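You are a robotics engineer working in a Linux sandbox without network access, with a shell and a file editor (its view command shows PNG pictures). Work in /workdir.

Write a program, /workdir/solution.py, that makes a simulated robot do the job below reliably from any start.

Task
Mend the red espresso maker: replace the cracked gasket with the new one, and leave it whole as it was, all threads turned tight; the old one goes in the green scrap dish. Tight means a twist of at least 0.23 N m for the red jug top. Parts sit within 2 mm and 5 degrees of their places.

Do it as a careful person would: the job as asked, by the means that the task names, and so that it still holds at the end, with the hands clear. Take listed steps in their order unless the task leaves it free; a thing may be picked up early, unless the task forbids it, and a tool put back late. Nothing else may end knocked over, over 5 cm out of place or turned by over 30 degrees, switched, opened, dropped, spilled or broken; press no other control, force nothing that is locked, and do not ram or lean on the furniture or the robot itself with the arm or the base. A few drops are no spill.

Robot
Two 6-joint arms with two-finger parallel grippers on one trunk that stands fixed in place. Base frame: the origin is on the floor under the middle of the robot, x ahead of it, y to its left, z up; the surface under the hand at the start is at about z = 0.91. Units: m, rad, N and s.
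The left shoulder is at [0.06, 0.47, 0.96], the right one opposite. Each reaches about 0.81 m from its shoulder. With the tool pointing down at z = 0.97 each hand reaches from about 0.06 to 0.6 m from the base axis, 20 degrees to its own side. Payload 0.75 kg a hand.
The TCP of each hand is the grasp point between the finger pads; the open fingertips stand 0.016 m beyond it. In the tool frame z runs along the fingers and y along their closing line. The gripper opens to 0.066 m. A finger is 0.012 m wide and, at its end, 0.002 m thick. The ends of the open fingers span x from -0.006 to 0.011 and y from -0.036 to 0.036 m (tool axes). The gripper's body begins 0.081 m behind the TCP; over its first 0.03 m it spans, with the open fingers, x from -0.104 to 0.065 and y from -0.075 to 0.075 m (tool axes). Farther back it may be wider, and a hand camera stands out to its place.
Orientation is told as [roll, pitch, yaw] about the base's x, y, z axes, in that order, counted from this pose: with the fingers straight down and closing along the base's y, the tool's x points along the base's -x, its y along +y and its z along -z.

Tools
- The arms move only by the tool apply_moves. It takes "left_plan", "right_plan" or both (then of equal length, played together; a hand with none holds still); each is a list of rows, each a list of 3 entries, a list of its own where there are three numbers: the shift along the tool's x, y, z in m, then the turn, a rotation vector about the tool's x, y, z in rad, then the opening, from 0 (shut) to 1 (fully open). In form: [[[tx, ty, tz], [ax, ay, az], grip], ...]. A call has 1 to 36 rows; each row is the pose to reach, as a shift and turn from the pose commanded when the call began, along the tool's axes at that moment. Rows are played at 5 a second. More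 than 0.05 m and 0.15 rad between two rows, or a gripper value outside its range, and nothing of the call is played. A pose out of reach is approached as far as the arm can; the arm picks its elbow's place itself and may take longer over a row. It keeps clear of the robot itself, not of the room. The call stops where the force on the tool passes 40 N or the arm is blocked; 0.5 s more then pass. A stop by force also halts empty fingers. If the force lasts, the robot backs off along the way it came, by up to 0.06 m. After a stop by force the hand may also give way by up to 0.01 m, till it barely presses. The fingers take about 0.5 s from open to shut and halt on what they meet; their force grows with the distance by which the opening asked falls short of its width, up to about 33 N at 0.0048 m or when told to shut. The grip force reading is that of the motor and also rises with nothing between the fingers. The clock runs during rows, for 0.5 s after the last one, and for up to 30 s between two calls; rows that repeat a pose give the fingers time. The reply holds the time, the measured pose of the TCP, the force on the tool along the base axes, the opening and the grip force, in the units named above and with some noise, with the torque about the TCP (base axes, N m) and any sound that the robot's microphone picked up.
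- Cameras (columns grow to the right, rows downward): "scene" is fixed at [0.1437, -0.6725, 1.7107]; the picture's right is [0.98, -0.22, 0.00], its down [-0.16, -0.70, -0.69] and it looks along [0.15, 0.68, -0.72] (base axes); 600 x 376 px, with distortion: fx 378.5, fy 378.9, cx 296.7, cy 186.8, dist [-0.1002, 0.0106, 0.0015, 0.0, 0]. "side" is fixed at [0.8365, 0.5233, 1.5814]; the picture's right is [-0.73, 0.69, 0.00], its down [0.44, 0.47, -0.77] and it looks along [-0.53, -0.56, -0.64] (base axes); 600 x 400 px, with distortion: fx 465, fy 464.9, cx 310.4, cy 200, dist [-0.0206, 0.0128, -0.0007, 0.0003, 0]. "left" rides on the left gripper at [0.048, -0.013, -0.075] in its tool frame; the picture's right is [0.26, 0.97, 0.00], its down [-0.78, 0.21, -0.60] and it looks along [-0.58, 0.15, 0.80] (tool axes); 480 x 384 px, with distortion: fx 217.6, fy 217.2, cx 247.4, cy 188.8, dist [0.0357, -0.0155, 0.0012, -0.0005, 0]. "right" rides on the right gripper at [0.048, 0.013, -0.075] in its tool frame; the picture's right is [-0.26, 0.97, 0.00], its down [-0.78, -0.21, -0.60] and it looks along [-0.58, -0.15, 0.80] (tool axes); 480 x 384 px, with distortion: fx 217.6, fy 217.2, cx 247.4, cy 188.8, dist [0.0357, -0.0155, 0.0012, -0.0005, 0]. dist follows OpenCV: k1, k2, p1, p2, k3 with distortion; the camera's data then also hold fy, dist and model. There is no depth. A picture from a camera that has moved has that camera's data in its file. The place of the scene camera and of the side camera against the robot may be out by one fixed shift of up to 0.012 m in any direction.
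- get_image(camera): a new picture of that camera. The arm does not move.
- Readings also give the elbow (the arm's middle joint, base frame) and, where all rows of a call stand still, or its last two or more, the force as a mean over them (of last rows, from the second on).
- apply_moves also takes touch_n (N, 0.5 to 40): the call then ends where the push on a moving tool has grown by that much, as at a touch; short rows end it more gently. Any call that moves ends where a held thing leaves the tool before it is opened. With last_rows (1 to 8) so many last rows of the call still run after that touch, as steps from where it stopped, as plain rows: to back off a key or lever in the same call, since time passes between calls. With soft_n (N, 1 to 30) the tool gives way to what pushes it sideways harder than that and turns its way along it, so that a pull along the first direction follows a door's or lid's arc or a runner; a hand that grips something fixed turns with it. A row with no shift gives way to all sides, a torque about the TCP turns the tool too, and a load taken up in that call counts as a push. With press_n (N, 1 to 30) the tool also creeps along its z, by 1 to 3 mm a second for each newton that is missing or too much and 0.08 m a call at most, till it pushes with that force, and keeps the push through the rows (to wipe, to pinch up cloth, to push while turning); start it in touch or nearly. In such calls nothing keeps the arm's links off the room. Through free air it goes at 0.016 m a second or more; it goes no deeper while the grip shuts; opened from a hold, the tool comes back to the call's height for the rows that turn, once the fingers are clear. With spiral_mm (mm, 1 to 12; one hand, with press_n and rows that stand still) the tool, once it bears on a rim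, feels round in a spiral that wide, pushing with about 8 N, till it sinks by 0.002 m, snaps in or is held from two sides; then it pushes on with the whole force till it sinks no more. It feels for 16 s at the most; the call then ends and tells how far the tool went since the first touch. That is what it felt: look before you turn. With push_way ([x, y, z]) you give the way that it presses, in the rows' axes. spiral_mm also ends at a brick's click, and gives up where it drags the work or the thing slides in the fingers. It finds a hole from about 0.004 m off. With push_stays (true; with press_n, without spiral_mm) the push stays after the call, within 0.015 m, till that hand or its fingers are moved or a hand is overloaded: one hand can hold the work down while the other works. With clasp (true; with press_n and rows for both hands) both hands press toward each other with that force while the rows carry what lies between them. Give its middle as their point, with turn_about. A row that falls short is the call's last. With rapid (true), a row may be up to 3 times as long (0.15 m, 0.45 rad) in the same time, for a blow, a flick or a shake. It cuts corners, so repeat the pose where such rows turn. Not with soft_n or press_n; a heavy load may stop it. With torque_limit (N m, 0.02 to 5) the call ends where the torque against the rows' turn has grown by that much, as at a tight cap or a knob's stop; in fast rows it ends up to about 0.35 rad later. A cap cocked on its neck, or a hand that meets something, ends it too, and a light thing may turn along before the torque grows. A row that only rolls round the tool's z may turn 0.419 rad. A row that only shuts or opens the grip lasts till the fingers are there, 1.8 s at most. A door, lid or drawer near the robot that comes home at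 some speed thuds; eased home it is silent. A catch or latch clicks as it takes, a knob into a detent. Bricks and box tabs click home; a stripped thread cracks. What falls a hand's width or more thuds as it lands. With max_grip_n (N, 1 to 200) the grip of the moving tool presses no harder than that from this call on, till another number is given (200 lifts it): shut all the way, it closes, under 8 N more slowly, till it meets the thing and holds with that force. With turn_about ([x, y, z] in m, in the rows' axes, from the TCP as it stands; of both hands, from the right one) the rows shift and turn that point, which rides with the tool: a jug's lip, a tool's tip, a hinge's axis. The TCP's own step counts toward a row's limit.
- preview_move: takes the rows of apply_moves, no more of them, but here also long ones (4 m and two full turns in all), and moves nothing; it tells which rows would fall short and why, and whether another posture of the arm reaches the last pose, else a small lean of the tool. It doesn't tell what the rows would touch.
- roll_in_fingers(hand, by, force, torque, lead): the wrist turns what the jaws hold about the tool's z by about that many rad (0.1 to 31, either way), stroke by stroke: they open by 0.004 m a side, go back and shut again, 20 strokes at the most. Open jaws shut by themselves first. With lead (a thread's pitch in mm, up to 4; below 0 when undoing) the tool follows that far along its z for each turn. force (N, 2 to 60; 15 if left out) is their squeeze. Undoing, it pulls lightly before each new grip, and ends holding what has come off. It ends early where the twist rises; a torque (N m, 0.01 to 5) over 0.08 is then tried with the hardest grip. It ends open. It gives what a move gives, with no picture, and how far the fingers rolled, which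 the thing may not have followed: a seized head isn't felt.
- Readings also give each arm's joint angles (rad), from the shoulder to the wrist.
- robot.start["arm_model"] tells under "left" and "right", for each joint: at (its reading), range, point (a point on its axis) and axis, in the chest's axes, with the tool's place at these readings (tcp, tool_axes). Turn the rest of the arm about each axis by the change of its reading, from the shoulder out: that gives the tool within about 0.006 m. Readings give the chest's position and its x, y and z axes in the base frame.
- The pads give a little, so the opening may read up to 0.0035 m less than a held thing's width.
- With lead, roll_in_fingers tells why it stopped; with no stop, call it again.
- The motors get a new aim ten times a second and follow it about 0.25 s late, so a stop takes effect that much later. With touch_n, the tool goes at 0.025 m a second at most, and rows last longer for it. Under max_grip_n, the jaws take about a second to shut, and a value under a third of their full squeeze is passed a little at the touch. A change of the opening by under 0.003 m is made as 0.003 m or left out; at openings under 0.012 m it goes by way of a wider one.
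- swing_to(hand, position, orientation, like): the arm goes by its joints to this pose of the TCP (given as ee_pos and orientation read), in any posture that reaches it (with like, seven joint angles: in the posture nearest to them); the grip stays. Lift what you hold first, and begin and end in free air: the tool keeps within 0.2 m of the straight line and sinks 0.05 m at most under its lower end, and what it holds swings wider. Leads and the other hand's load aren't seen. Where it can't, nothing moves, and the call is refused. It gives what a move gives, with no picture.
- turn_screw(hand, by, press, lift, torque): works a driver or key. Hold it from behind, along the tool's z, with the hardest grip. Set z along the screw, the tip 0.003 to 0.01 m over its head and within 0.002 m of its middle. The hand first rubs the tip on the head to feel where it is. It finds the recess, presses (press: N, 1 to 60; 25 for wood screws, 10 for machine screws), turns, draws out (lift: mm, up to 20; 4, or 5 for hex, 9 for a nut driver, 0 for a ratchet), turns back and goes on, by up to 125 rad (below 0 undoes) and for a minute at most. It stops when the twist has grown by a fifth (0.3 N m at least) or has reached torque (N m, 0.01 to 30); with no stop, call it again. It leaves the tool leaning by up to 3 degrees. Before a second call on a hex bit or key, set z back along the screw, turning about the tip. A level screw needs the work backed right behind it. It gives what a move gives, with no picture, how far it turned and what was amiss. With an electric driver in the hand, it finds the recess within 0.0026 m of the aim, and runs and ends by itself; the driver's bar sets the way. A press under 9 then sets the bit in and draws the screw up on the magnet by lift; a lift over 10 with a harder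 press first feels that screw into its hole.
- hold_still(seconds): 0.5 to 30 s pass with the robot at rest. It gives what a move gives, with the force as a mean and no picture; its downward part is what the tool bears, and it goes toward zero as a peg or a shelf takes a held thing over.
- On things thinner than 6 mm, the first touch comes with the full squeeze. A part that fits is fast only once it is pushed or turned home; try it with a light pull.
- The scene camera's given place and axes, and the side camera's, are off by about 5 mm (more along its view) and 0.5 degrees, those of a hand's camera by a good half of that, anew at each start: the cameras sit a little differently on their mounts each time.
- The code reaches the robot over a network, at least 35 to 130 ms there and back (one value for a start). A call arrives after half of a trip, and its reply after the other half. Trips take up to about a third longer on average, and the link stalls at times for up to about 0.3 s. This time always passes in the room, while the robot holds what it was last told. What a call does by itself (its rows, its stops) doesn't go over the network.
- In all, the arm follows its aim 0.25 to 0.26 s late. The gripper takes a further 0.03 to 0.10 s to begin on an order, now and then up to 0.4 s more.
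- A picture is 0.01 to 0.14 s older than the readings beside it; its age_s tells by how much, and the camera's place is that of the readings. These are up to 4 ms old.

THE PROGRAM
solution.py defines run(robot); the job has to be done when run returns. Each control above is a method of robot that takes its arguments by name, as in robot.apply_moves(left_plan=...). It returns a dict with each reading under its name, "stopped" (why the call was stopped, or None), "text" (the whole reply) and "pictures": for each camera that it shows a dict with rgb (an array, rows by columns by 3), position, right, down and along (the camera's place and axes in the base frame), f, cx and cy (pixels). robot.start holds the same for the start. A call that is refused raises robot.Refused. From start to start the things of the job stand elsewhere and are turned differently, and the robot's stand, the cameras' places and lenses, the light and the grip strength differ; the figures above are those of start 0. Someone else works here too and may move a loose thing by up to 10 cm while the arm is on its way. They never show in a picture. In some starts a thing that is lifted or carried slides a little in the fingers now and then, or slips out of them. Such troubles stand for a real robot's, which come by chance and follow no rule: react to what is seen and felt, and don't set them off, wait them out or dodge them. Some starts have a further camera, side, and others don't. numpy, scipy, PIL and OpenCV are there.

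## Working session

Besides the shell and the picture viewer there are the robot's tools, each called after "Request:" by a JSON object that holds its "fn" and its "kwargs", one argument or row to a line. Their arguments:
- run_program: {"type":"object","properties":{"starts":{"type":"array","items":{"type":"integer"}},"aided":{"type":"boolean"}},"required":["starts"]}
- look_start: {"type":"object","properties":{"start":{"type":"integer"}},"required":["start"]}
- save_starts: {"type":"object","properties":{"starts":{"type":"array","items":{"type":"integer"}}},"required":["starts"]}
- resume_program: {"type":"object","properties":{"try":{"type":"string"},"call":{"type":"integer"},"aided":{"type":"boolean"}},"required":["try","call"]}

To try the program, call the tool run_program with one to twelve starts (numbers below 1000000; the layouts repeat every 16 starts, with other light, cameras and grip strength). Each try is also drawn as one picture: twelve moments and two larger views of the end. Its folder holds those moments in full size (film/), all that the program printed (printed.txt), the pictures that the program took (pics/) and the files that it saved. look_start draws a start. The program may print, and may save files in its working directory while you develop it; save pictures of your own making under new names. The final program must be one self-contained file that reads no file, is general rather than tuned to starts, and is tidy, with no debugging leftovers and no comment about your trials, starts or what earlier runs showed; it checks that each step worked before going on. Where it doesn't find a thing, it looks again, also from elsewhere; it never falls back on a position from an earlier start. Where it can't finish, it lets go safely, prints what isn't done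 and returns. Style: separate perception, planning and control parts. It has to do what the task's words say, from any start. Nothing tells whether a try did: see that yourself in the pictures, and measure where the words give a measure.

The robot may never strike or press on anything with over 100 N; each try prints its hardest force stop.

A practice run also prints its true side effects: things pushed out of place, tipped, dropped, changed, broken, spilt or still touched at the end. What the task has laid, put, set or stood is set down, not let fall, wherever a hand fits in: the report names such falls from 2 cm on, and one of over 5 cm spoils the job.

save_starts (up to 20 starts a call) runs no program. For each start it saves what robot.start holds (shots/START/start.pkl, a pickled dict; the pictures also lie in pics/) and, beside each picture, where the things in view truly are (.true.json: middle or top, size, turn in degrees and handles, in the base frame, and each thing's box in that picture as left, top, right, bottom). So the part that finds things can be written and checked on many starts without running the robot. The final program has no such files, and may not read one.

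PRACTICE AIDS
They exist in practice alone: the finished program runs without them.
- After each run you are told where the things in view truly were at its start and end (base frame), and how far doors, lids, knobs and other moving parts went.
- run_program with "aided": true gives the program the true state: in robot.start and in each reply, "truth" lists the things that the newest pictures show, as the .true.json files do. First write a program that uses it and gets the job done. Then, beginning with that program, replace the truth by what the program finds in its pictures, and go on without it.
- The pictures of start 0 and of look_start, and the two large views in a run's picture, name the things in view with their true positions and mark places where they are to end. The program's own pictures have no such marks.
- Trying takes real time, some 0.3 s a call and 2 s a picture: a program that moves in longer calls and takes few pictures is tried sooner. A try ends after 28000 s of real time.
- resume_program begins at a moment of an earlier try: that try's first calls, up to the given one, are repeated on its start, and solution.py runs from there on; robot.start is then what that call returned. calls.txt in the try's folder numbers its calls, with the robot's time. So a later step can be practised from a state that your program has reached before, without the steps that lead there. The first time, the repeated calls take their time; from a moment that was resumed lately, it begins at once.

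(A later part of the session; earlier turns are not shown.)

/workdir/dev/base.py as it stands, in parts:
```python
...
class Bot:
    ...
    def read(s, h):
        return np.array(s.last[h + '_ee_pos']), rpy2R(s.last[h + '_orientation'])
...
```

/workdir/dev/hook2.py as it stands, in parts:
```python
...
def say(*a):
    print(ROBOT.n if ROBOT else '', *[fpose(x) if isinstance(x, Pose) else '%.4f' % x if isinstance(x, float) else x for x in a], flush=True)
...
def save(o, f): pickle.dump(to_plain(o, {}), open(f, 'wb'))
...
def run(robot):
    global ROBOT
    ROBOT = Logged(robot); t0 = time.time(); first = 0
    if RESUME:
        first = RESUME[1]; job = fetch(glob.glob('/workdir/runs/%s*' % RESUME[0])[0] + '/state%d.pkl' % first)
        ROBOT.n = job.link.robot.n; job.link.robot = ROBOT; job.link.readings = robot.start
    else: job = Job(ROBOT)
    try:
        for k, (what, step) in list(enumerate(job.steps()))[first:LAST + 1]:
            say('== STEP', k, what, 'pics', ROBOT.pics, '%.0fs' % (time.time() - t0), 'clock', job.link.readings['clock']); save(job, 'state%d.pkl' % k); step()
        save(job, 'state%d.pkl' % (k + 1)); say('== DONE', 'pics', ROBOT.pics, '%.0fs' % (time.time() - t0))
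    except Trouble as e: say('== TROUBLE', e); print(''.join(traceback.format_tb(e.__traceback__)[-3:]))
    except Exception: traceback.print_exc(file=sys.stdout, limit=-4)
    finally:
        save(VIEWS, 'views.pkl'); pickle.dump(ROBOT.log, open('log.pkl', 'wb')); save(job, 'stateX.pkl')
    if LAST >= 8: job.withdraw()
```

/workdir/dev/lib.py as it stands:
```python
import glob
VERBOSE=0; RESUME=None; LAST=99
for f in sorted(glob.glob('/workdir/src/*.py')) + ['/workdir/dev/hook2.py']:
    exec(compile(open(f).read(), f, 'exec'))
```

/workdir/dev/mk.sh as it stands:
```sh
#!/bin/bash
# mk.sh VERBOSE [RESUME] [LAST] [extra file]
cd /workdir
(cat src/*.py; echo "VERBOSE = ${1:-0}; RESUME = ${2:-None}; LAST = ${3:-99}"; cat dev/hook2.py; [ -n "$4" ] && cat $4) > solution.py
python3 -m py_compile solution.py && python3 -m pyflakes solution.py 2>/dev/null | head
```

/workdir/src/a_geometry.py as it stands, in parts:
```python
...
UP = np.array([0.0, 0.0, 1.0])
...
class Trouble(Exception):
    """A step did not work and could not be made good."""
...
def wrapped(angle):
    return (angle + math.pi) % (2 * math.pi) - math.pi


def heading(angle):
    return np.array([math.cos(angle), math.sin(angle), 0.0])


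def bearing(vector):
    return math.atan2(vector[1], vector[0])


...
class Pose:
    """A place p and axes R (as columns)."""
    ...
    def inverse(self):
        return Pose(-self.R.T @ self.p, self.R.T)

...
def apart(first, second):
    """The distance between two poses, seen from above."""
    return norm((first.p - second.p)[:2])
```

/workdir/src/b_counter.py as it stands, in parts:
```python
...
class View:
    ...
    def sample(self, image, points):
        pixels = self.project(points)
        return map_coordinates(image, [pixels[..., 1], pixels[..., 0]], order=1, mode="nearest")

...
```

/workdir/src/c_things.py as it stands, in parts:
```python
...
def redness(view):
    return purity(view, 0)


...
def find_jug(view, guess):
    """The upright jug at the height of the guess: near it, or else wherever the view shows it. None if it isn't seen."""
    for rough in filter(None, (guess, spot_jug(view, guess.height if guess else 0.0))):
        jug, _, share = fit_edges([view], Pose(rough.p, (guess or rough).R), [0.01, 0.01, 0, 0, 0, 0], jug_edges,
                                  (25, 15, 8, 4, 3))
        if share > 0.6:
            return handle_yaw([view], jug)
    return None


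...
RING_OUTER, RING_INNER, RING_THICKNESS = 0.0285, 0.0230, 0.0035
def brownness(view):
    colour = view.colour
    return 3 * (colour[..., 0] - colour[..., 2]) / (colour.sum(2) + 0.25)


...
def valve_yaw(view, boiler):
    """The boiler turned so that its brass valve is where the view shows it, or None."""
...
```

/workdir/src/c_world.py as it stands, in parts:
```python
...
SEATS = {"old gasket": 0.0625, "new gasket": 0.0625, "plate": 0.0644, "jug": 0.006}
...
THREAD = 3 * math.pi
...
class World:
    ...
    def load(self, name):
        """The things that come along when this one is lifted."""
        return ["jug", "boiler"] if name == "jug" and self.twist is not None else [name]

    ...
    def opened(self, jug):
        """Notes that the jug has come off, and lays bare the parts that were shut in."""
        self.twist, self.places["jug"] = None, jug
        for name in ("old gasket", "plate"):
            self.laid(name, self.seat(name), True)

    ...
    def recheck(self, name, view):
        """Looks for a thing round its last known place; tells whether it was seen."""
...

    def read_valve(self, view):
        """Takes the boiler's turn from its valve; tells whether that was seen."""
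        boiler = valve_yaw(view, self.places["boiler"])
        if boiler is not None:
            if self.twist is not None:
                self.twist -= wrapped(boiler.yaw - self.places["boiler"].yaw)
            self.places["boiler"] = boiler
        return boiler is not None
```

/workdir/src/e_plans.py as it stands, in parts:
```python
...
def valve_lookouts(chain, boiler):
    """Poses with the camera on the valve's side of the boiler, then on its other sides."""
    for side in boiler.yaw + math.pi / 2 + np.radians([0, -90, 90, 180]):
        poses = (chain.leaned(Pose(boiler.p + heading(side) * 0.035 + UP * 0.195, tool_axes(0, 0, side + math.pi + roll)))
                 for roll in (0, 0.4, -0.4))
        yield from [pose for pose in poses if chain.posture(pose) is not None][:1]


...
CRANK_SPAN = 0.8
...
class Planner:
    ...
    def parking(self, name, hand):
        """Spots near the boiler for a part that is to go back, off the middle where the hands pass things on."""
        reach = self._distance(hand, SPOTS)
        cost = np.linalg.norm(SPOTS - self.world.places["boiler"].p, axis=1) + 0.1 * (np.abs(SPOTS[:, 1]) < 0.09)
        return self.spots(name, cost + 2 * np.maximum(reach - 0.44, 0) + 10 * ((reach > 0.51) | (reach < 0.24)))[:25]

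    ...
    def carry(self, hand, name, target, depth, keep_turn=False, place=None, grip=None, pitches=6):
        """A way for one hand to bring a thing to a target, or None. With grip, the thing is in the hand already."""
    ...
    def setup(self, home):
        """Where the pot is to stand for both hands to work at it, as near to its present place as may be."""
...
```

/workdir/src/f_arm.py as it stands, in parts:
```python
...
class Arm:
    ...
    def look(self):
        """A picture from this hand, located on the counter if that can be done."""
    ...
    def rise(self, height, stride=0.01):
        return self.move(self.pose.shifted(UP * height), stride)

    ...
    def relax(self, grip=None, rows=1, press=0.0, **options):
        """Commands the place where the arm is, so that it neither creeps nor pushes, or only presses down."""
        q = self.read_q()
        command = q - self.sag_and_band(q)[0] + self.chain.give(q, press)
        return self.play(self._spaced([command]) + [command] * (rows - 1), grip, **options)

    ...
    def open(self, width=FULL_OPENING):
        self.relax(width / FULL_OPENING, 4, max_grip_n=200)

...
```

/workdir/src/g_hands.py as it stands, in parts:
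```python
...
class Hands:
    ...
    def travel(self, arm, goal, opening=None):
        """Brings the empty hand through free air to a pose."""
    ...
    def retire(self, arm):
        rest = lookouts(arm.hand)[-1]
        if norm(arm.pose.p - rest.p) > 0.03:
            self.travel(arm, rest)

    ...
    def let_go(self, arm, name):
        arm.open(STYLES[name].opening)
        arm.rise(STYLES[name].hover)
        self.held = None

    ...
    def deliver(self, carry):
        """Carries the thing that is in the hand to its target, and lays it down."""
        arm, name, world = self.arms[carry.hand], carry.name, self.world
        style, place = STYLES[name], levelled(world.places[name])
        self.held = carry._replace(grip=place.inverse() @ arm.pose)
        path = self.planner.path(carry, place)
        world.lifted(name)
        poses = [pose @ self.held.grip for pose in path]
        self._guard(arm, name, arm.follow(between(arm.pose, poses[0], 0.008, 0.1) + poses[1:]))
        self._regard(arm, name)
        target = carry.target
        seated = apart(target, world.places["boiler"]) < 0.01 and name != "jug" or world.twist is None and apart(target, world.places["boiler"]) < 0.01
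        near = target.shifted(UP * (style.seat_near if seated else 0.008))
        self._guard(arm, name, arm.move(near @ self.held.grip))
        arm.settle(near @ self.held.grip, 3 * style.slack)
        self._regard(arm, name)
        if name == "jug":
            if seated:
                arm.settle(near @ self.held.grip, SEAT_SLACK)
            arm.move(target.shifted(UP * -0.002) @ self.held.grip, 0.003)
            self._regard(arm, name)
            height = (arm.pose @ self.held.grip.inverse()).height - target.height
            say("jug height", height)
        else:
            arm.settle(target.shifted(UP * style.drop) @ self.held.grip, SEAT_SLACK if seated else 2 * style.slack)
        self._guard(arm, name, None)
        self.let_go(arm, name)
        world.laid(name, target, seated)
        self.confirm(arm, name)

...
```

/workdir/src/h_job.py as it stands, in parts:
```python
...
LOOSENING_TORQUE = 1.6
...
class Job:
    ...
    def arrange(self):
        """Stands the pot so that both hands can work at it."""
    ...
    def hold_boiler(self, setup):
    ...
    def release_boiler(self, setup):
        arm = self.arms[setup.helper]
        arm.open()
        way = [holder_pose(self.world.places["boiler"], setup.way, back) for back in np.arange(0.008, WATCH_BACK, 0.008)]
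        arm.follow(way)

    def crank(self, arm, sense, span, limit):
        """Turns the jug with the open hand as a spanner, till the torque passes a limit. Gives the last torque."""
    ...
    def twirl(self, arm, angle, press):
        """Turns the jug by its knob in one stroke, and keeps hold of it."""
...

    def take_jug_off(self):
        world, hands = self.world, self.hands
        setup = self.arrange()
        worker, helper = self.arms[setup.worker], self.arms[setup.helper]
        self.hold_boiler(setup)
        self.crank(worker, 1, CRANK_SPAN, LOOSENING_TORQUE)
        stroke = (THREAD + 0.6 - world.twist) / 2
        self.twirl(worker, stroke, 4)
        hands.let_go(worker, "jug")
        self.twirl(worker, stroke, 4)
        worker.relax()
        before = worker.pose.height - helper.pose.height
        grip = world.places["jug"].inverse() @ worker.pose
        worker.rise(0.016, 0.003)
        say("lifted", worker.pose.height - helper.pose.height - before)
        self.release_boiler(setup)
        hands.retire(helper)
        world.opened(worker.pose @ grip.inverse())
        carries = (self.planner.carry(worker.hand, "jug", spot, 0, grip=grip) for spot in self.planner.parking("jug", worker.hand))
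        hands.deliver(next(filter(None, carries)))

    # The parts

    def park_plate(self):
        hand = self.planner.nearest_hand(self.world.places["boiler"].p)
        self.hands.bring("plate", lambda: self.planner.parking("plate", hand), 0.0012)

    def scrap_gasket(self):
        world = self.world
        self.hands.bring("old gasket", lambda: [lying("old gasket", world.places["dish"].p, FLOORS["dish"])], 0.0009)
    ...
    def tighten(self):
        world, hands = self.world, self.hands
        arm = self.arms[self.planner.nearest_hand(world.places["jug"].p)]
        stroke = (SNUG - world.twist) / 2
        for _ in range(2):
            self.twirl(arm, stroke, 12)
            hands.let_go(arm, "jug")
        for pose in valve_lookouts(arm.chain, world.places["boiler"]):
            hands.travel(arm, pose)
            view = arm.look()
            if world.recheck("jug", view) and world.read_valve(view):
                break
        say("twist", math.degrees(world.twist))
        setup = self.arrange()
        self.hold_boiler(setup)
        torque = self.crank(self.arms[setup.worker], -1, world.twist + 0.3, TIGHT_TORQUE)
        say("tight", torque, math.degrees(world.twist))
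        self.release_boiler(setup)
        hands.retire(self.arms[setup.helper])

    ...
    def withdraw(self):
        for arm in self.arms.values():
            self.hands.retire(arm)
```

View /workdir/pics/m.png

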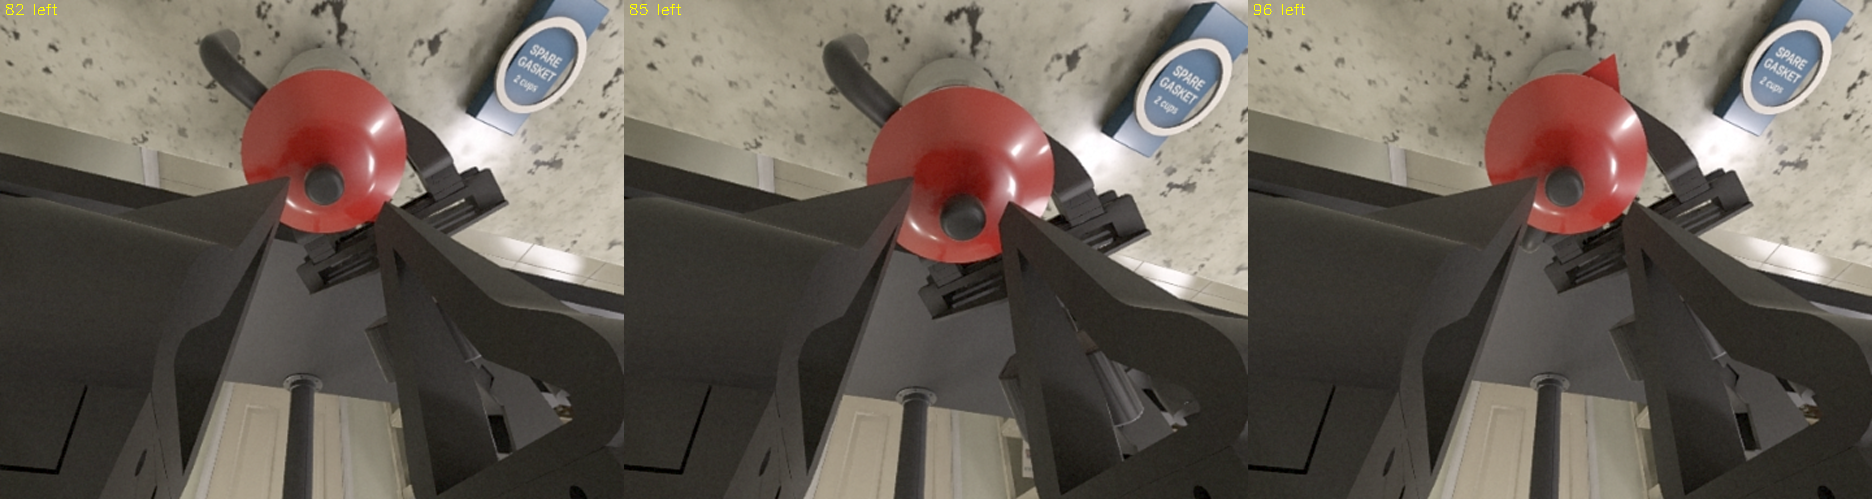

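View /workdir/runs/031_start0/film.png

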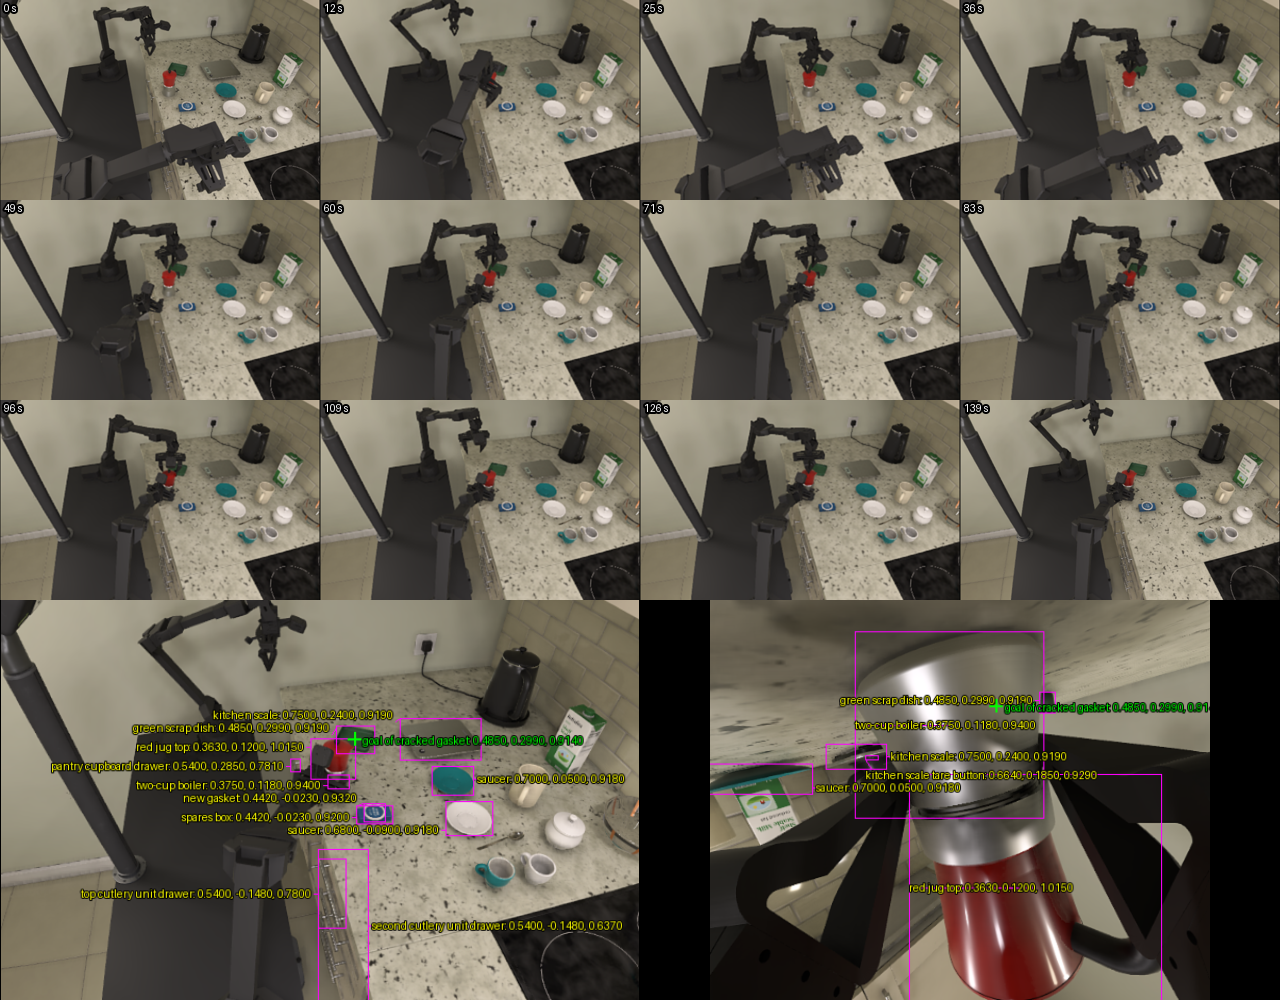

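```bash
cd /workdir; cat >> src/c_things.py <<'E'
def shows_old_gasket(view, boiler):
    """Whether a view from the side shows the brown band on the boiler's neck."""
    toward = bearing(view.pose.p - boiler.p)
    wall = np.array([[boiler.p + RING_OUTER * heading(toward + angle) + UP * height
                      for angle in np.linspace(-0.9, 0.9, 19)] for height in np.arange(0.052, 0.0701, 0.001)])
    profile = np.median(view.sample(brownness(view) * (redness(view) < 0.2), wall), 1)
    say("band", profile.round(2))
    return profile[4:-4].max() - max(profile[:4].mean(), profile[-4:].mean()) > 0.12


E
python3 - <<'E'
s=open('src/c_things.py').read()
s=s.replace("Pose(rough.p, (guess or rough).R), [0.01, 0.01, 0, 0, 0, 0], jug_edges,","Pose(rough.p, (guess or rough).R), [0.01, 0.01, 0.002, 0, 0, 0], jug_edges,")
s=s.replace('"""The upright jug at the height of the guess: near it,','"""The upright jug at about the height of the guess: near it,')
open('src/c_things.py','w').write(s)

s=open('src/c_world.py').read()
a=s.index("    def read_valve")
s=s[:a]+'''    def read_valve(self, view):
        """Takes the boiler's turn from its valve, and the twist from that and the jug's height; tells whether it did."""
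        boiler, jug = valve_yaw(view, self.places["boiler"]), self.places["jug"]
        if boiler is not None:
            self.places["boiler"] = boiler
            if self.twist is not None:
                rough = THREAD * jug.height / SEATS["jug"]
                self.twist = rough + wrapped(jug.yaw - boiler.yaw - rough)
        return boiler is not None


'''
open('src/c_world.py','w').write(s)

s=open('src/g_hands.py').read()
s=s.replace('''        seated = apart(target, world.places["boiler"]) < 0.01 and name != "jug" or world.twist is None and apart(target, world.places["boiler"]) < 0.01
''','''        seated = "boiler" not in world.load(name) and apart(target, world.places["boiler"]) < 0.01
''')
open('src/g_hands.py','w').write(s)

s=open('src/h_job.py').read()
a=s.index("    def take_jug_off"); b=s.index("    # The parts")
s=s[:a]+'''    def read_valve(self, arm):
        for pose in valve_lookouts(arm.chain, self.world.places["boiler"]):
            self.hands.travel(arm, pose)
            view = arm.look()
            if (self.world.twist is None or self.world.recheck("jug", view)) and self.world.read_valve(view):
                say("valve", self.world.places["boiler"], self.world.twist and math.degrees(self.world.twist))
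                return
        raise Trouble("the boiler's valve is not to be found")

    def loosen(self):
        self.setup = self.arrange()
        self.hold_boiler(self.setup)
        self.crank(self.arms[self.setup.worker], 1, CRANK_SPAN, LOOSENING_TORQUE)
        self.release_boiler(self.setup)

    def take_jug_off(self):
        world, hands = self.world, self.hands
        if world.twist < CRANK_SPAN / 2:
            self.loosen()
        worker, helper = self.arms[self.setup.worker], self.arms[self.setup.helper]
        stroke = (THREAD + 0.6 - world.twist) / 2
        self.twirl(worker, stroke, 12)
        hands.let_go(worker, "jug")
        self.twirl(worker, stroke, 12)
        worker.relax()
        grip = world.places["jug"].inverse() @ worker.pose
        worker.rise(0.019, 0.003)
        say("bare", shows_old_gasket(helper.look(), world.places["boiler"]), worker.pose @ grip.inverse())
        hands.retire(helper)
        world.opened(worker.pose @ grip.inverse())
        carries = (self.planner.carry(worker.hand, "jug", spot, 0, grip=grip) for spot in self.planner.parking("jug", worker.hand))
        hands.deliver(next(filter(None, carries)))

'''+s[b:]
a=s.index("        for pose in valve_lookouts(arm.chain, world.places"); b=s.index("        setup = self.arrange()\n        self.hold_boiler(setup)\n        torque")
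s=s[:a]+"        self.read_valve(arm)\n"+s[b:]
open('src/h_job.py','w').write(s)
s=open('dev/hook2.py').read()
s=s.replace("    if LAST >= 8: job.withdraw()\n","").replace("save(job, 'state%d.pkl' % (k + 1));","save(job, 'state%d.pkl' % (k + 1)); k < 8 or job.withdraw();")
open('dev/hook2.py','w').write(s)
E
dev/mk.sh 1 '("030",1)'
```

```text
(no output)
```

Request:
{"fn": "resume_program", "kwargs": {
  "try": "030_start0",
  "call": 14,
  "aided": true
}}

```text
start 0: the program ran to its end; ended at 329 s after 210 calls; force stops 0; side effects: sp worn is still touched; picture: runs/032_start0/film.png
truly, at the start (base frame, m): two-cup boiler middle [0.379, 0.115, 0.939], turned -136.0 degrees; new gasket middle [0.442, -0.023, 0.932], turned -96.0 degrees; red jug top middle [0.387, 0.123, 1.013], turned -136.0 degrees; scrap top [0.485, 0.299, 0.914], turned 148.0 degrees; green scrap dish middle [0.485, 0.299, 0.919], turned 148.0 degrees; spares box middle [0.442, -0.023, 0.92], turned -96.0 degrees; kitchen scale tare button middle [0.664, 0.185, 0.929], slid to -0.0 (shut 0.0, open 0.002)
truly, at the end (base frame, m): two-cup boiler middle [0.375, 0.114, 0.939], turned -151.0 degrees; two-cup funnel middle [0.375, 0.114, 0.944], turned -159.0 degrees; new gasket middle [0.442, -0.023, 0.932], turned -96.0 degrees; filter plate middle [0.363, 0.368, 0.913], turned -93.0 degrees; red jug top middle [0.36, 0.245, 0.963], turned -77.0 degrees; cracked gasket middle [0.482, 0.295, 0.944], turned 90.0 degrees; scrap top [0.484, 0.3, 0.914], turned 148.0 degrees; green scrap dish middle [0.484, 0.3, 0.919], turned 148.0 degrees; pantry cupboard drawer middle [0.54, 0.285, 0.781], slid to 0.0 (shut 0.0, open 0.475); kitchen scale tare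 button middle [0.664, 0.185, 0.929], slid to -0.0 (shut 0.0, open 0.002); kitchen scale middle [0.75, 0.24, 0.919], turned -90.0 degrees; saucer middle [0.7, 0.05, 0.918], turned -90.0 degrees; spares box middle [0.442, -0.023, 0.92], turned -96.0 degrees; saucer middle [0.68, -0.09, 0.918], turned -90.0 degrees
truly, parts that move: kitchen scale tare button slides from 0 (shut) to 2 (open) mm: -0 at the start, -0 to -0 on the way, -0 at the end; pantry cupboard drawer slides from 0 (shut) to 475 (open) mm: 0 at the start, 0 to 0 on the way, 0 at the end; top cutlery unit drawer slides from 0 (shut) to 475 (open) mm: 0 at the start, 0 to 0 on the way, 0 at the end; second cutlery unit drawer slides from 0 (shut) to 475 (open) mm: 0 at the start, 0 to 0 on the way, 0 at the end
t True (376.0 124.8 h63.4 t3.5 y18) T [0.375, 0.118, 0.971] y-147.0 t0 [0.969, 0.973]
162    settle True 3 [-0.1  0.3  0.1] mm [0.3 0.4 0.2] deg
163    recheck old gasket True (376.4 125.0 h62.3 t1.7 y18) T [0.375, 0.118, 0.971] y-147.0 t0 [0.969, 0.973]
167    settle True 4 [ 0.7 -0.   0. ] mm [-0.1 -0.6 -0. ] deg
168    shut 0.0053
170 misgrip 0.0053
170 carry old gasket left True (486.0 305.0 h7.5 t0.0 y45)
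172    recheck old gasket True (377.0 121.9 h63.0 t3.6 y18) T [0.376, 0.115, 0.971] y-154.0 t0 [0.969, 0.973]
175    settle True 2 [0.7 0.3 0. ] mm [0.3 0.1 0.3] deg
176    recheck old gasket True (377.2 122.2 h62.1 t2.0 y18) T [0.376, 0.115, 0.971] y-154.0 t0 [0.969, 0.973]
179    settle True 3 [-0.   0.6  0.2] mm [ 0.  -0.4 -0.1] deg
180    shut 0.0036
181 STOPPED stopped in row 11 (left hand): the held thing left the tool; the commanded pose is now the measured one
184 missing old gasket
186    discover old gasket True (526.8 244.7 h13.9 t27.2 y-0) T [0.522, 0.238, 0.924] y81.0 t154 [0.905, 0.943]
186 carry old gasket left True (486.0 305.0 h7.5 t0.0 y0)
188    recheck old gasket True (526.3 244.0 h11.9 t25.6 y-0) T [0.522, 0.238, 0.924] y81.0 t154 [0.905, 0.943]
190    settle True 1 [-0.1  0.3 -0.9] mm [-0.   0.2 -0.1] deg
191    recheck old gasket True (526.8 245.0 h16.8 t28.0 y-0) T [0.522, 0.238, 0.924] y81.0 t154 [0.905, 0.943]
201    settle True 10 [ 0.3 -0.5 -0. ] mm [-0.2 -0.8 -0.1] deg
202    shut 0.0000
204 misgrip 0.0000
204 carry old gasket left True (486.0 305.0 h7.5 t0.0 y15)
208    recheck old gasket True (522.0 244.7 h12.4 t26.4 y-0) T [0.518, 0.239, 0.924] y75.0 t154 [0.905, 0.943]
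212    settle True 3 [-0.4  0.1  0.4] mm [ 0.1 -0.1  0.1] deg
213    recheck old gasket True (522.4 245.2 h15.2 t26.7 y-0) T [0.518, 0.239, 0.924] y75.0 t154 [0.905, 0.943]
221    settle True 8 [ 0.7 -0.3 -0.3] mm [0.3 0.  0.1] deg
222    shut 0.0036
224    held old gasket (482.8 302.0 h29.4 t27.5 y15) guess (485.7 302.4 h33.7 t0.4 y15) T [0.482, 0.295, 0.944] y90.0 t148 [0.924, 0.965]
224 == TROUBLE the left arm does not reach
  File "solution.py", line 1777, in deliver
    self._guard(arm, name, arm.move(near @ self.held.grip))
                           ~~~~~~~~^^^^^^^^^^^^^^^^^^^^^^^
  File "solution.py", line 1612, in move
    return self.follow(between(self.pose, goal, stride, twist))
           ~~~~~~~~~~~^^^^^^^^^^^^^^^^^^^^^^^^^^^^^^^^^^^^^^^^^
  File "solution.py", line 1606, in follow
    raise Trouble(f"the {self.hand} arm does not reach")
```

```bash
cd /workdir; sed -n '/^88 /,/^170 /p' runs/032_start0/printed.txt | cut -c1-190; python3 dev/vw.py 032 158 230 0.8 4
```

```text
88 twirl 4.6056 0.1307 0.0028
94    recheck jug True (376.7 125.6 h4.8 t0.0 y-32) T [0.384, 0.113, 1.016] y148.0 t0 [0.963, 1.07]
96    settle True 1 [ 0.6  1.1 -1.1] mm [-0.2 -0.2 -0.2] deg
97    recheck jug True (376.8 125.5 h4.9 t0.0 y-32) T [0.384, 0.113, 1.016] y148.0 t0 [0.963, 1.07]
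99    settle True 2 [-0.1  0.1 -0.3] mm [-0.2 -0.1  0.1] deg
100    shut 0.0150
101 twirl 4.6056 0.0922 0.0024
104 band [-0.03 -0.04 -0.03 -0.04 -0.04 -0.09 -0.04  0.14  0.41  0.54  0.46  0.25  0.06 -0.01 -0.02 -0.04 -0.03  0.03  0.07]
104 bare True (375.2 126.4 h21.2 t0.5 y-128)
107    held jug (367.1 239.2 h-0.6 t0.2 y105) guess (365.4 238.7 h-2.0 t0.2 y105) T [0.362, 0.243, 1.011] y-77.0 t1 [0.957, 1.065]
109    settle True 1 [ 0.5  0.1 -1.3] mm [-0. -0. -0.] deg
110    held jug (365.4 240.0 h-42.4 t0.1 y105) guess (365.4 240.0 h-42.5 t0.1 y105) T [0.361, 0.244, 0.969] y-77.0 t1 [0.915, 1.024]
112    held jug (366.3 240.2 h-48.3 t0.4 y105) guess (366.5 240.1 h-48.1 t0.4 y105) T [0.36, 0.244, 0.964] y-77.0 t0 [0.91, 1.018]
112 jug height 0.0007
115    recheck jug True (365.6 241.2 h-49.4 t0.0 y101) T [0.36, 0.245, 0.963] y-77.0 t0 [0.91, 1.017]
115 == STEP 2 lay the filter plate aside pics 21 343s clock 168.3000
115 carry plate left True (365.0 375.0 h3.1 t0.0 y60)
119    recheck plate True (374.9 128.2 h64.8 t0.1 y18) T [0.373, 0.121, 0.974] y-142.0 t0 [0.971, 0.977]
122    settle True 2 [0.8 0.5 0.2] mm [ 0.2 -0.  -0.2] deg
123    recheck plate True (374.9 128.2 h64.8 t0.1 y18) T [0.373, 0.121, 0.974] y-142.0 t0 [0.971, 0.977]
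126    settle True 3 [-0.1  0.3  0. ] mm [ 0.  -0.2  0. ] deg
127    shut 0.0554
129    held plate (365.9 374.6 h34.1 t1.6 y60) guess (367.0 375.9 h35.5 t0.2 y60) T [0.363, 0.367, 0.943] y-93.0 t2 [0.939, 0.947]
131    settle True 1 [-0.1 -0.4  0.5] mm [ 0.2 -0.1  0. ] deg
132    held plate (364.9 375.4 h11.4 t0.2 y60) guess (364.9 375.3 h11.4 t0.2 y60) T [0.362, 0.367, 0.921] y-93.0 t0 [0.918, 0.924]
133    settle True 1 [ 1.5 -0.5  0.2] mm [ 0.3 -1.4  0.7] deg
136    recheck plate True (365.6 375.9 h3.5 t0.3 y60) T [0.363, 0.368, 0.913] y-93.0 t0 [0.91, 0.915]
136 == STEP 3 put the cracked gasket in the dish pics 26 398s clock 197.6000
136 carry old gasket left True (486.0 305.0 h7.5 t0.0 y45)
141    recheck old gasket True (375.5 127.7 h62.1 t1.2 y18) T [0.373, 0.121, 0.971] y-142.0 t0 [0.969, 0.973]
149    settle True 7 [ 0.8 -0.1  0.9] mm [ 0.  -1.5  0. ] deg
150    recheck old gasket True (375.4 127.8 h62.4 t1.2 y18) T [0.373, 0.121, 0.971] y-142.0 t0 [0.969, 0.973]
153    settle True 3 [ 0.2 -0.1  0. ] mm [ 0.1 -0.5  0.1] deg
154    shut 0.0056
156 misgrip 0.0056
156 carry old gasket left True (486.0 305.0 h7.5 t0.0 y45)
158    recheck old gasket True (376.0 124.8 h63.4 t3.5 y18) T [0.375, 0.118, 0.971] y-147.0 t0 [0.969, 0.973]
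162    settle True 3 [-0.1  0.3  0.1] mm [0.3 0.4 0.2] deg
163    recheck old gasket True (376.4 125.0 h62.3 t1.7 y18) T [0.375, 0.118, 0.971] y-147.0 t0 [0.969, 0.973]
167    settle True 4 [ 0.7 -0.   0. ] mm [-0.1 -0.6 -0. ] deg
168    shut 0.0053
170 misgrip 0.0053
```

View /workdir/pics/m.png

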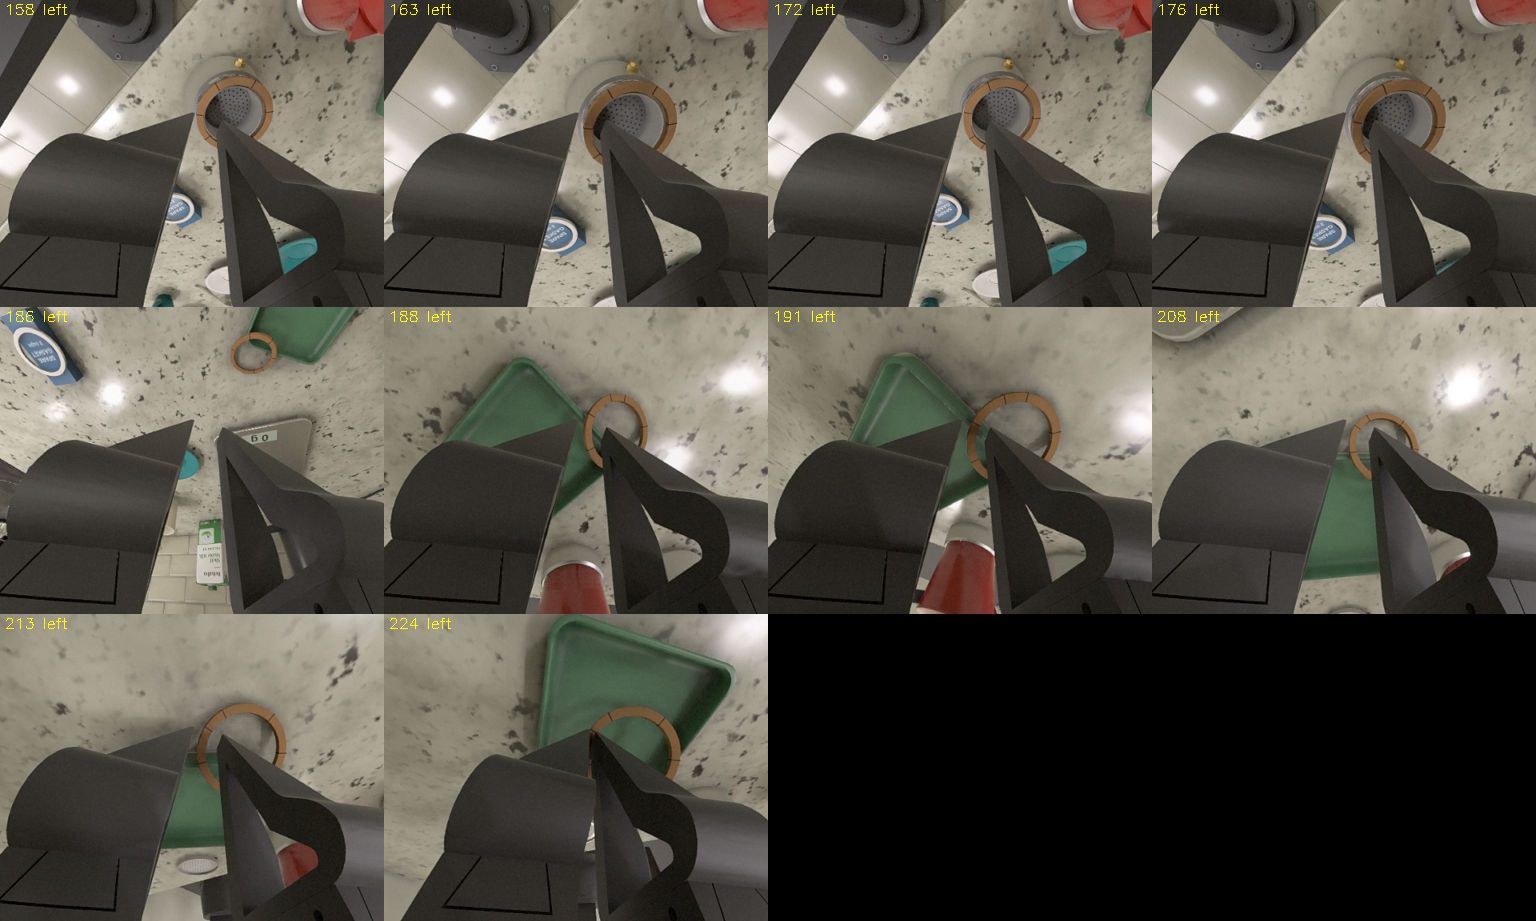

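```bash
cd /workdir; for e in 15 16 17; do echo "## e$e"; tail -n +6 dev/e$e.py | cut -c1-220; done; for r in 017 018 019 020 021; do echo "## $r"; grep -E '^(shut|==|lifted|ring)' runs/$r*/printed.txt | sed 's/ left n.* o / o /' | cut -c1-130 | head -24; done
```

```text
## e15
    Rt = tool_axes(0, 0, az)
    def at(c, h, Rt=Rt, tip=TIP): return Pose(np.r_[c[:2], COUNTER + h] - Rt @ tip, Rt)
    def settle(goal, slack):
        n = len(robot.log); ok = L.settle(goal, slack); print('settle', ok, len(robot.log) - n, fmt(L.miss(goal)))
    def ring(shade, guess, *names):
        v = look(L, *names); p = find_ring(v, shade, guess, 0.02)
        print('ring', p and fpose(p), 'in hand', p and fpose(L.pose.inverse() @ p), spot_ring.score, find_ring.share); return p
    FINE = np.array([0.002, 0.0007, 0.0005, 0.007, 0.02, 0.05])
    L.move(at(pot.p, 0.072)); old = ring(brownness, upright(0.3806, 0.127, 0.0625))
    settle(at(old.p, 0.068), FINE * 2)
    goal = at(old.p, 0.060); settle(goal, FINE); old = ring(brownness, old)
    here = L.pose
    for force in (2, 5, 10):
        L.relax(0.0, 8, max_grip_n=force); rep(L, 'shut %s' % force); p = ring(brownness, old)
        L.move(here.shifted(UP * 0.008), 0.003); rep(L, 'lifted'); p = ring(brownness, old.shifted(UP * 0.006), 'crack', 'funnel', 'boiler'); look(R)
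        if p is not None and p.p[2] > old.p[2] + 0.004: break
        L.relax(1.0, 4); settle(goal, FINE)
    for force in (5, 10, 20):
        L.relax(0.0, 8, max_grip_n=force); rep(L, 'shut %s' % force); p = ring(brownness, old.shifted(UP * 0.006))
## e16
    Rt = tool_axes(0, 0, az)
    def at(c, h, Rt=Rt, tip=TIP): return Pose(np.r_[c[:2], COUNTER + h] - Rt @ tip, Rt)
    def settle(goal, slack):
        n = len(robot.log); ok = L.settle(goal, slack); print('settle', ok, len(robot.log) - n, fmt(L.miss(goal)))
    def ring(shade, guess, *names):
        v = look(L, *names); p = find_ring(v, shade, guess, 0.02)
        print('ring', p and fpose(p), 'in hand', p and fpose(L.pose.inverse() @ p)); return p
    FINE = np.array([0.002, 0.0007, 0.0005, 0.007, 0.02, 0.05])
    L.move(at(pot.p, 0.072)); old = ring(brownness, upright(0.3806, 0.127, 0.0625))
    for h in (0.0585, 0.0575, 0.0565, 0.055, 0.053):
        print('== height', h)
        old = ring(brownness, upright(0.3806, 0.127, 0.0625))
        settle(at(old.p, 0.066), FINE * 2)
        goal = at(old.p, h); settle(goal, FINE)
        here = L.pose
        L.relax(0.0, 8, max_grip_n=6); rep(L, 'shut'); p = ring(brownness, old)
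        for up in (0.003, 0.007):
            why = L.move(here.shifted(UP * up), 0.003); rep(L, 'lifted %s' % why); p = ring(brownness, old.shifted(UP * up), 'crack', 'funnel', 'boiler')
            if why: break
        else:
            settle(here, FINE)
        L.relax(1.0, 4)
## e17
    Rt = tool_axes(0, 0, az)
    def at(c, h, Rt=Rt, tip=TIP): return Pose(np.r_[c[:2], COUNTER + h] - Rt @ tip, Rt)
    def settle(goal, slack):
        n = len(robot.log); ok = L.settle(goal, slack, 8); print('settle', ok, len(robot.log) - n, fmt(L.miss(goal)))
    def ring(shade, guess, *names):
        v = look(L, *names); p = find_ring(v, shade, guess, 0.02)
        print('ring', p and fpose(p), 'in hand', p and fpose(L.pose.inverse() @ p)); return p
    FINE = np.array([0.002, 0.0007, 0.0005, 0.007, 0.02, 0.05])
    L.move(at(pot.p, 0.072)); old = ring(brownness, upright(0.3806, 0.127, 0.0625))
    for h, o, f in ((0.059, 0.053, 5), (0.059, 0.050, 5), (0.059, 0.046, 5), (0.060, 0.050, 5), (0.059, 0.050, 15)):
        print('== height', h, o, f)
        old = ring(brownness, upright(0.3806, 0.127, 0.0625)) or old
        settle(at(old.p, 0.066), FINE * 2)
        goal = at(old.p, h); settle(goal, FINE)
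        here = L.pose
        L.relax(o / FULL_OPENING, 8, max_grip_n=f); rep(L, 'shut'); p = ring(brownness, old)
        for up in (0.0015, 0.004, 0.012):
            why = L.move(here.shifted(UP * up), 0.003); rep(L, 'lifted %s' % (why and why[:50])); p = ring(brownness, old.shifted(UP * up), 'crack', 'funnel')
            if why: break
        settle(here.shifted(UP * 0.004), FINE)
        L.relax(1.0, 4)
## 017
=== RESUMED
## 018
=== RESUMED
shut o 0.0554 9.7 None
lifted o 0.0554 8.7 None
## 019
=== RESUMED
ring [380.9 127.  971.9] tilt 0.4 yaw 0.0 in hand [ 3.4  0.4 22.3] tilt 179.9 yaw 133.1 0.9993695616722107 0.9411764705882353
ring [381.  127.  971.8] tilt 0.5 yaw 0.0 in hand [ 4.1  0.1 14.9] tilt 179.5 yaw 133.1 0.9994555115699768 0.9411764705882353
shut 2 o 0.0563 3.8 None
ring [381.  127.4 972.2] tilt 0.9 yaw 0.0 in hand [ 4.   0.1 14.8] tilt 179.5 yaw 133.1 0.999650239944458 0.9166666666666666
lifted o 0.0553 0.1 None
ring [381.6 127.1 971.5] tilt 0.4 yaw 0.0 in hand [ 3.5  0.3 24.2] tilt 178.7 yaw 133.1 0.9361431002616882 1.0
shut 5 o 0.0559 7.4 None
ring [381.2 127.  972.2] tilt 0.8 yaw -0.0 in hand [ 5.2 -0.2 14.8] tilt 179.5 yaw 133.0 0.9997748136520386 1.0
lifted o 0.0211 0.0 None
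ring [381.4 127.1 971.9] tilt 1.0 yaw -0.0 in hand [ 3.   0.7 26.3] tilt 178.5 yaw 133.0 0.8249015212059021 1.0
shut 10 o 0.0554 12.3 None
ring [380.8 126.7 972.1] tilt 0.6 yaw 0.0 in hand [ 4.1  0.1 14. ] tilt 179.2 yaw 133.1 0.999544620513916 0.8928571428571429
lifted o 0.0248 0.0 None
ring [380.8 127.1 972.5] tilt 1.7 yaw 0.0 in hand [ 2.2 -0.5 19.7] tilt 179.8 yaw 133.2 0.8005082607269287 0.9032258064516129
shut 5 o 0.0558 4.4 None
ring [380.7 126.8 972.1] tilt 1.5 yaw 0.0 in hand [ 3.9 -0.  15.1] tilt 179.3 yaw 133.0 0.9173896312713623 0.9176470588235294
shut 10 o 0.0554 8.9 None
ring [380.8 126.8 972.1] tilt 1.5 yaw 0.0 in hand [ 3.9 -0.  15.2] tilt 179.1 yaw 133.0 0.9201766848564148 0.8928571428571429
shut 20 o 0.0553 18.8 None
ring [380.8 126.9 972.1] tilt 1.8 yaw 0.0 in hand [ 3.8 -0.1 15.2] tilt 178.8 yaw 133.0 0.9116500616073608 0.8809523809523809
## 020
=== RESUMED
ring [380.9 127.  971.8] tilt 0.3 yaw 0.0 in hand [ 3.4  0.9 23. ] tilt 179.9 yaw 133.2
== height 0.0585
ring [380.9 127.  972. ] tilt 0.4 yaw 0.0 in hand [ 3.3  0.8 22.9] tilt 179.9 yaw 133.2
shut o 0.0561 6.8 None
ring [380.8 126.9 972.2] tilt 0.6 yaw 0.0 in hand [ 5.2 -0.  13.6] tilt 179.9 yaw 133.1
lifted stopped in row 2 (left hand): the held thing left the tool; the commanded pose is now the measured one o 0.0218 0.0 None
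ring [381.1 127.3 972. ] tilt 0.0 yaw 0.0 in hand [ 5.6 -0.2 19.8] tilt 179.5 yaw 133.1
== height 0.0575
ring [381.3 127.1 972. ] tilt 0.4 yaw 0.0 in hand [ 5.4 -0.1 19.9] tilt 179.2 yaw 133.1
shut o 0.0564 5.0 None
ring [381.2 127.  972.2] tilt 0.6 yaw -0.0 in hand [ 5.5 -0.1 11.8] tilt 179.5 yaw 133.0
lifted None o 0.0444 0.0 None
ring [384.5 128.9 967.3] tilt 16.1 yaw 0.2 in hand [ 5.4  3.5 23.6] tilt 163.7 yaw 132.8
lifted stopped in row 1 (left hand): the held thing left the tool; the commanded pose is now the measured one o 0.0 2.5 None
ring [382.3 127.9 971.3] tilt 2.6 yaw -0.0 in hand [ 6.2  1.8 20.5] tilt 177.5 yaw 133.0
== height 0.0565
ring [382.4 127.9 972. ] tilt 0.4 yaw -0.0 in hand [ 6.2  1.8 19.7] tilt 179.6 yaw 133.0
shut o 0.0564 6.4 None
ring [381.9 129.1 972.1] tilt 0.3 yaw -0.0 in hand [ 5.2  0.2 10.2] tilt 179.4 yaw 132.9
lifted None o 0.0564 6.6 None
ring [381.6 130.  976. ] tilt 0.7 yaw -0.0 in hand [ 5.2  0.2 10.1] tilt 179.4 yaw 133.0
lifted None o 0.0564 6.8 None
ring [381.5 129.  980.5] tilt 0.5 yaw -0.0 in hand [ 5.2  0.2 10.2] tilt 179.4 yaw 133.0
## 021
=== RESUMED
ring [380.9 127.  972. ] tilt 0.3 yaw 0.0 in hand [ 3.4  0.7 21.5] tilt 179.9 yaw 133.1
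== height 0.059 0.053 5
ring [380.9 127.  972. ] tilt 0.4 yaw 0.0 in hand [ 3.4  0.6 21.4] tilt 179.9 yaw 133.1
shut o 0.0559 5.8 None
ring [381.1 126.9 971.8] tilt 0.4 yaw -0.0 in hand [ 4.5  0.1 14.1] tilt 179.7 yaw 133.0
lifted stopped in row 2 (left hand): the held thing left  o 0.0519 5.3 None
ring [382.3 127.8 968.2] tilt 4.9 yaw 0.1 in hand [ 2.7  1.1 19.8] tilt 174.0 yaw 132.9
== height 0.059 0.05 5
ring [380.3 127.  971.9] tilt 1.0 yaw 0.0 in hand [ 4.6 -0.  17.5] tilt 179.4 yaw 133.2
shut o 0.0556 7.1 None
ring [380.4 127.1 972.1] tilt 1.1 yaw 0.0 in hand [ 5.2  0.1 12.6] tilt 179.3 yaw 133.2
lifted None o 0.0544 6.4 None
ring [381.2 127.2 969.9] tilt 1.0 yaw 0.0 in hand [ 3.2  0.3 15.7] tilt 178.2 yaw 133.1
lifted stopped in row 3 (left hand): the held thing left  o 0.0498 2.0 None
ring [382.1 127.6 967.7] tilt 11.7 yaw 0.1 in hand [ 3.6  1.9 22. ] tilt 167.8 yaw 133.0
== height 0.059 0.046 5
ring [380.6 126.9 972. ] tilt 1.5 yaw 0.0 in hand [ 4.1  0.1 17.9] tilt 179.1 yaw 133.2
shut o 0.0556 6.2 None
ring [380.7 126.9 972.1] tilt 1.2 yaw 0.0 in hand [ 5.7 -0.1 13.1] tilt 178.5 yaw 132.9
lifted None o 0.0519 3.7 None
ring [381.9 126.7 969. ] tilt 3.6 yaw 0.1 in hand [ 4.2  0.7 18.3] tilt 176.5 yaw 132.8
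lifted stopped in row 2 (left hand): the held thing left  o 0.0462 0.1 None
ring [381.8 128.2 972.2] tilt 1.7 yaw 0.0 in hand [ 4.9  3.3 18.7] tilt 178.1 yaw 132.9
```

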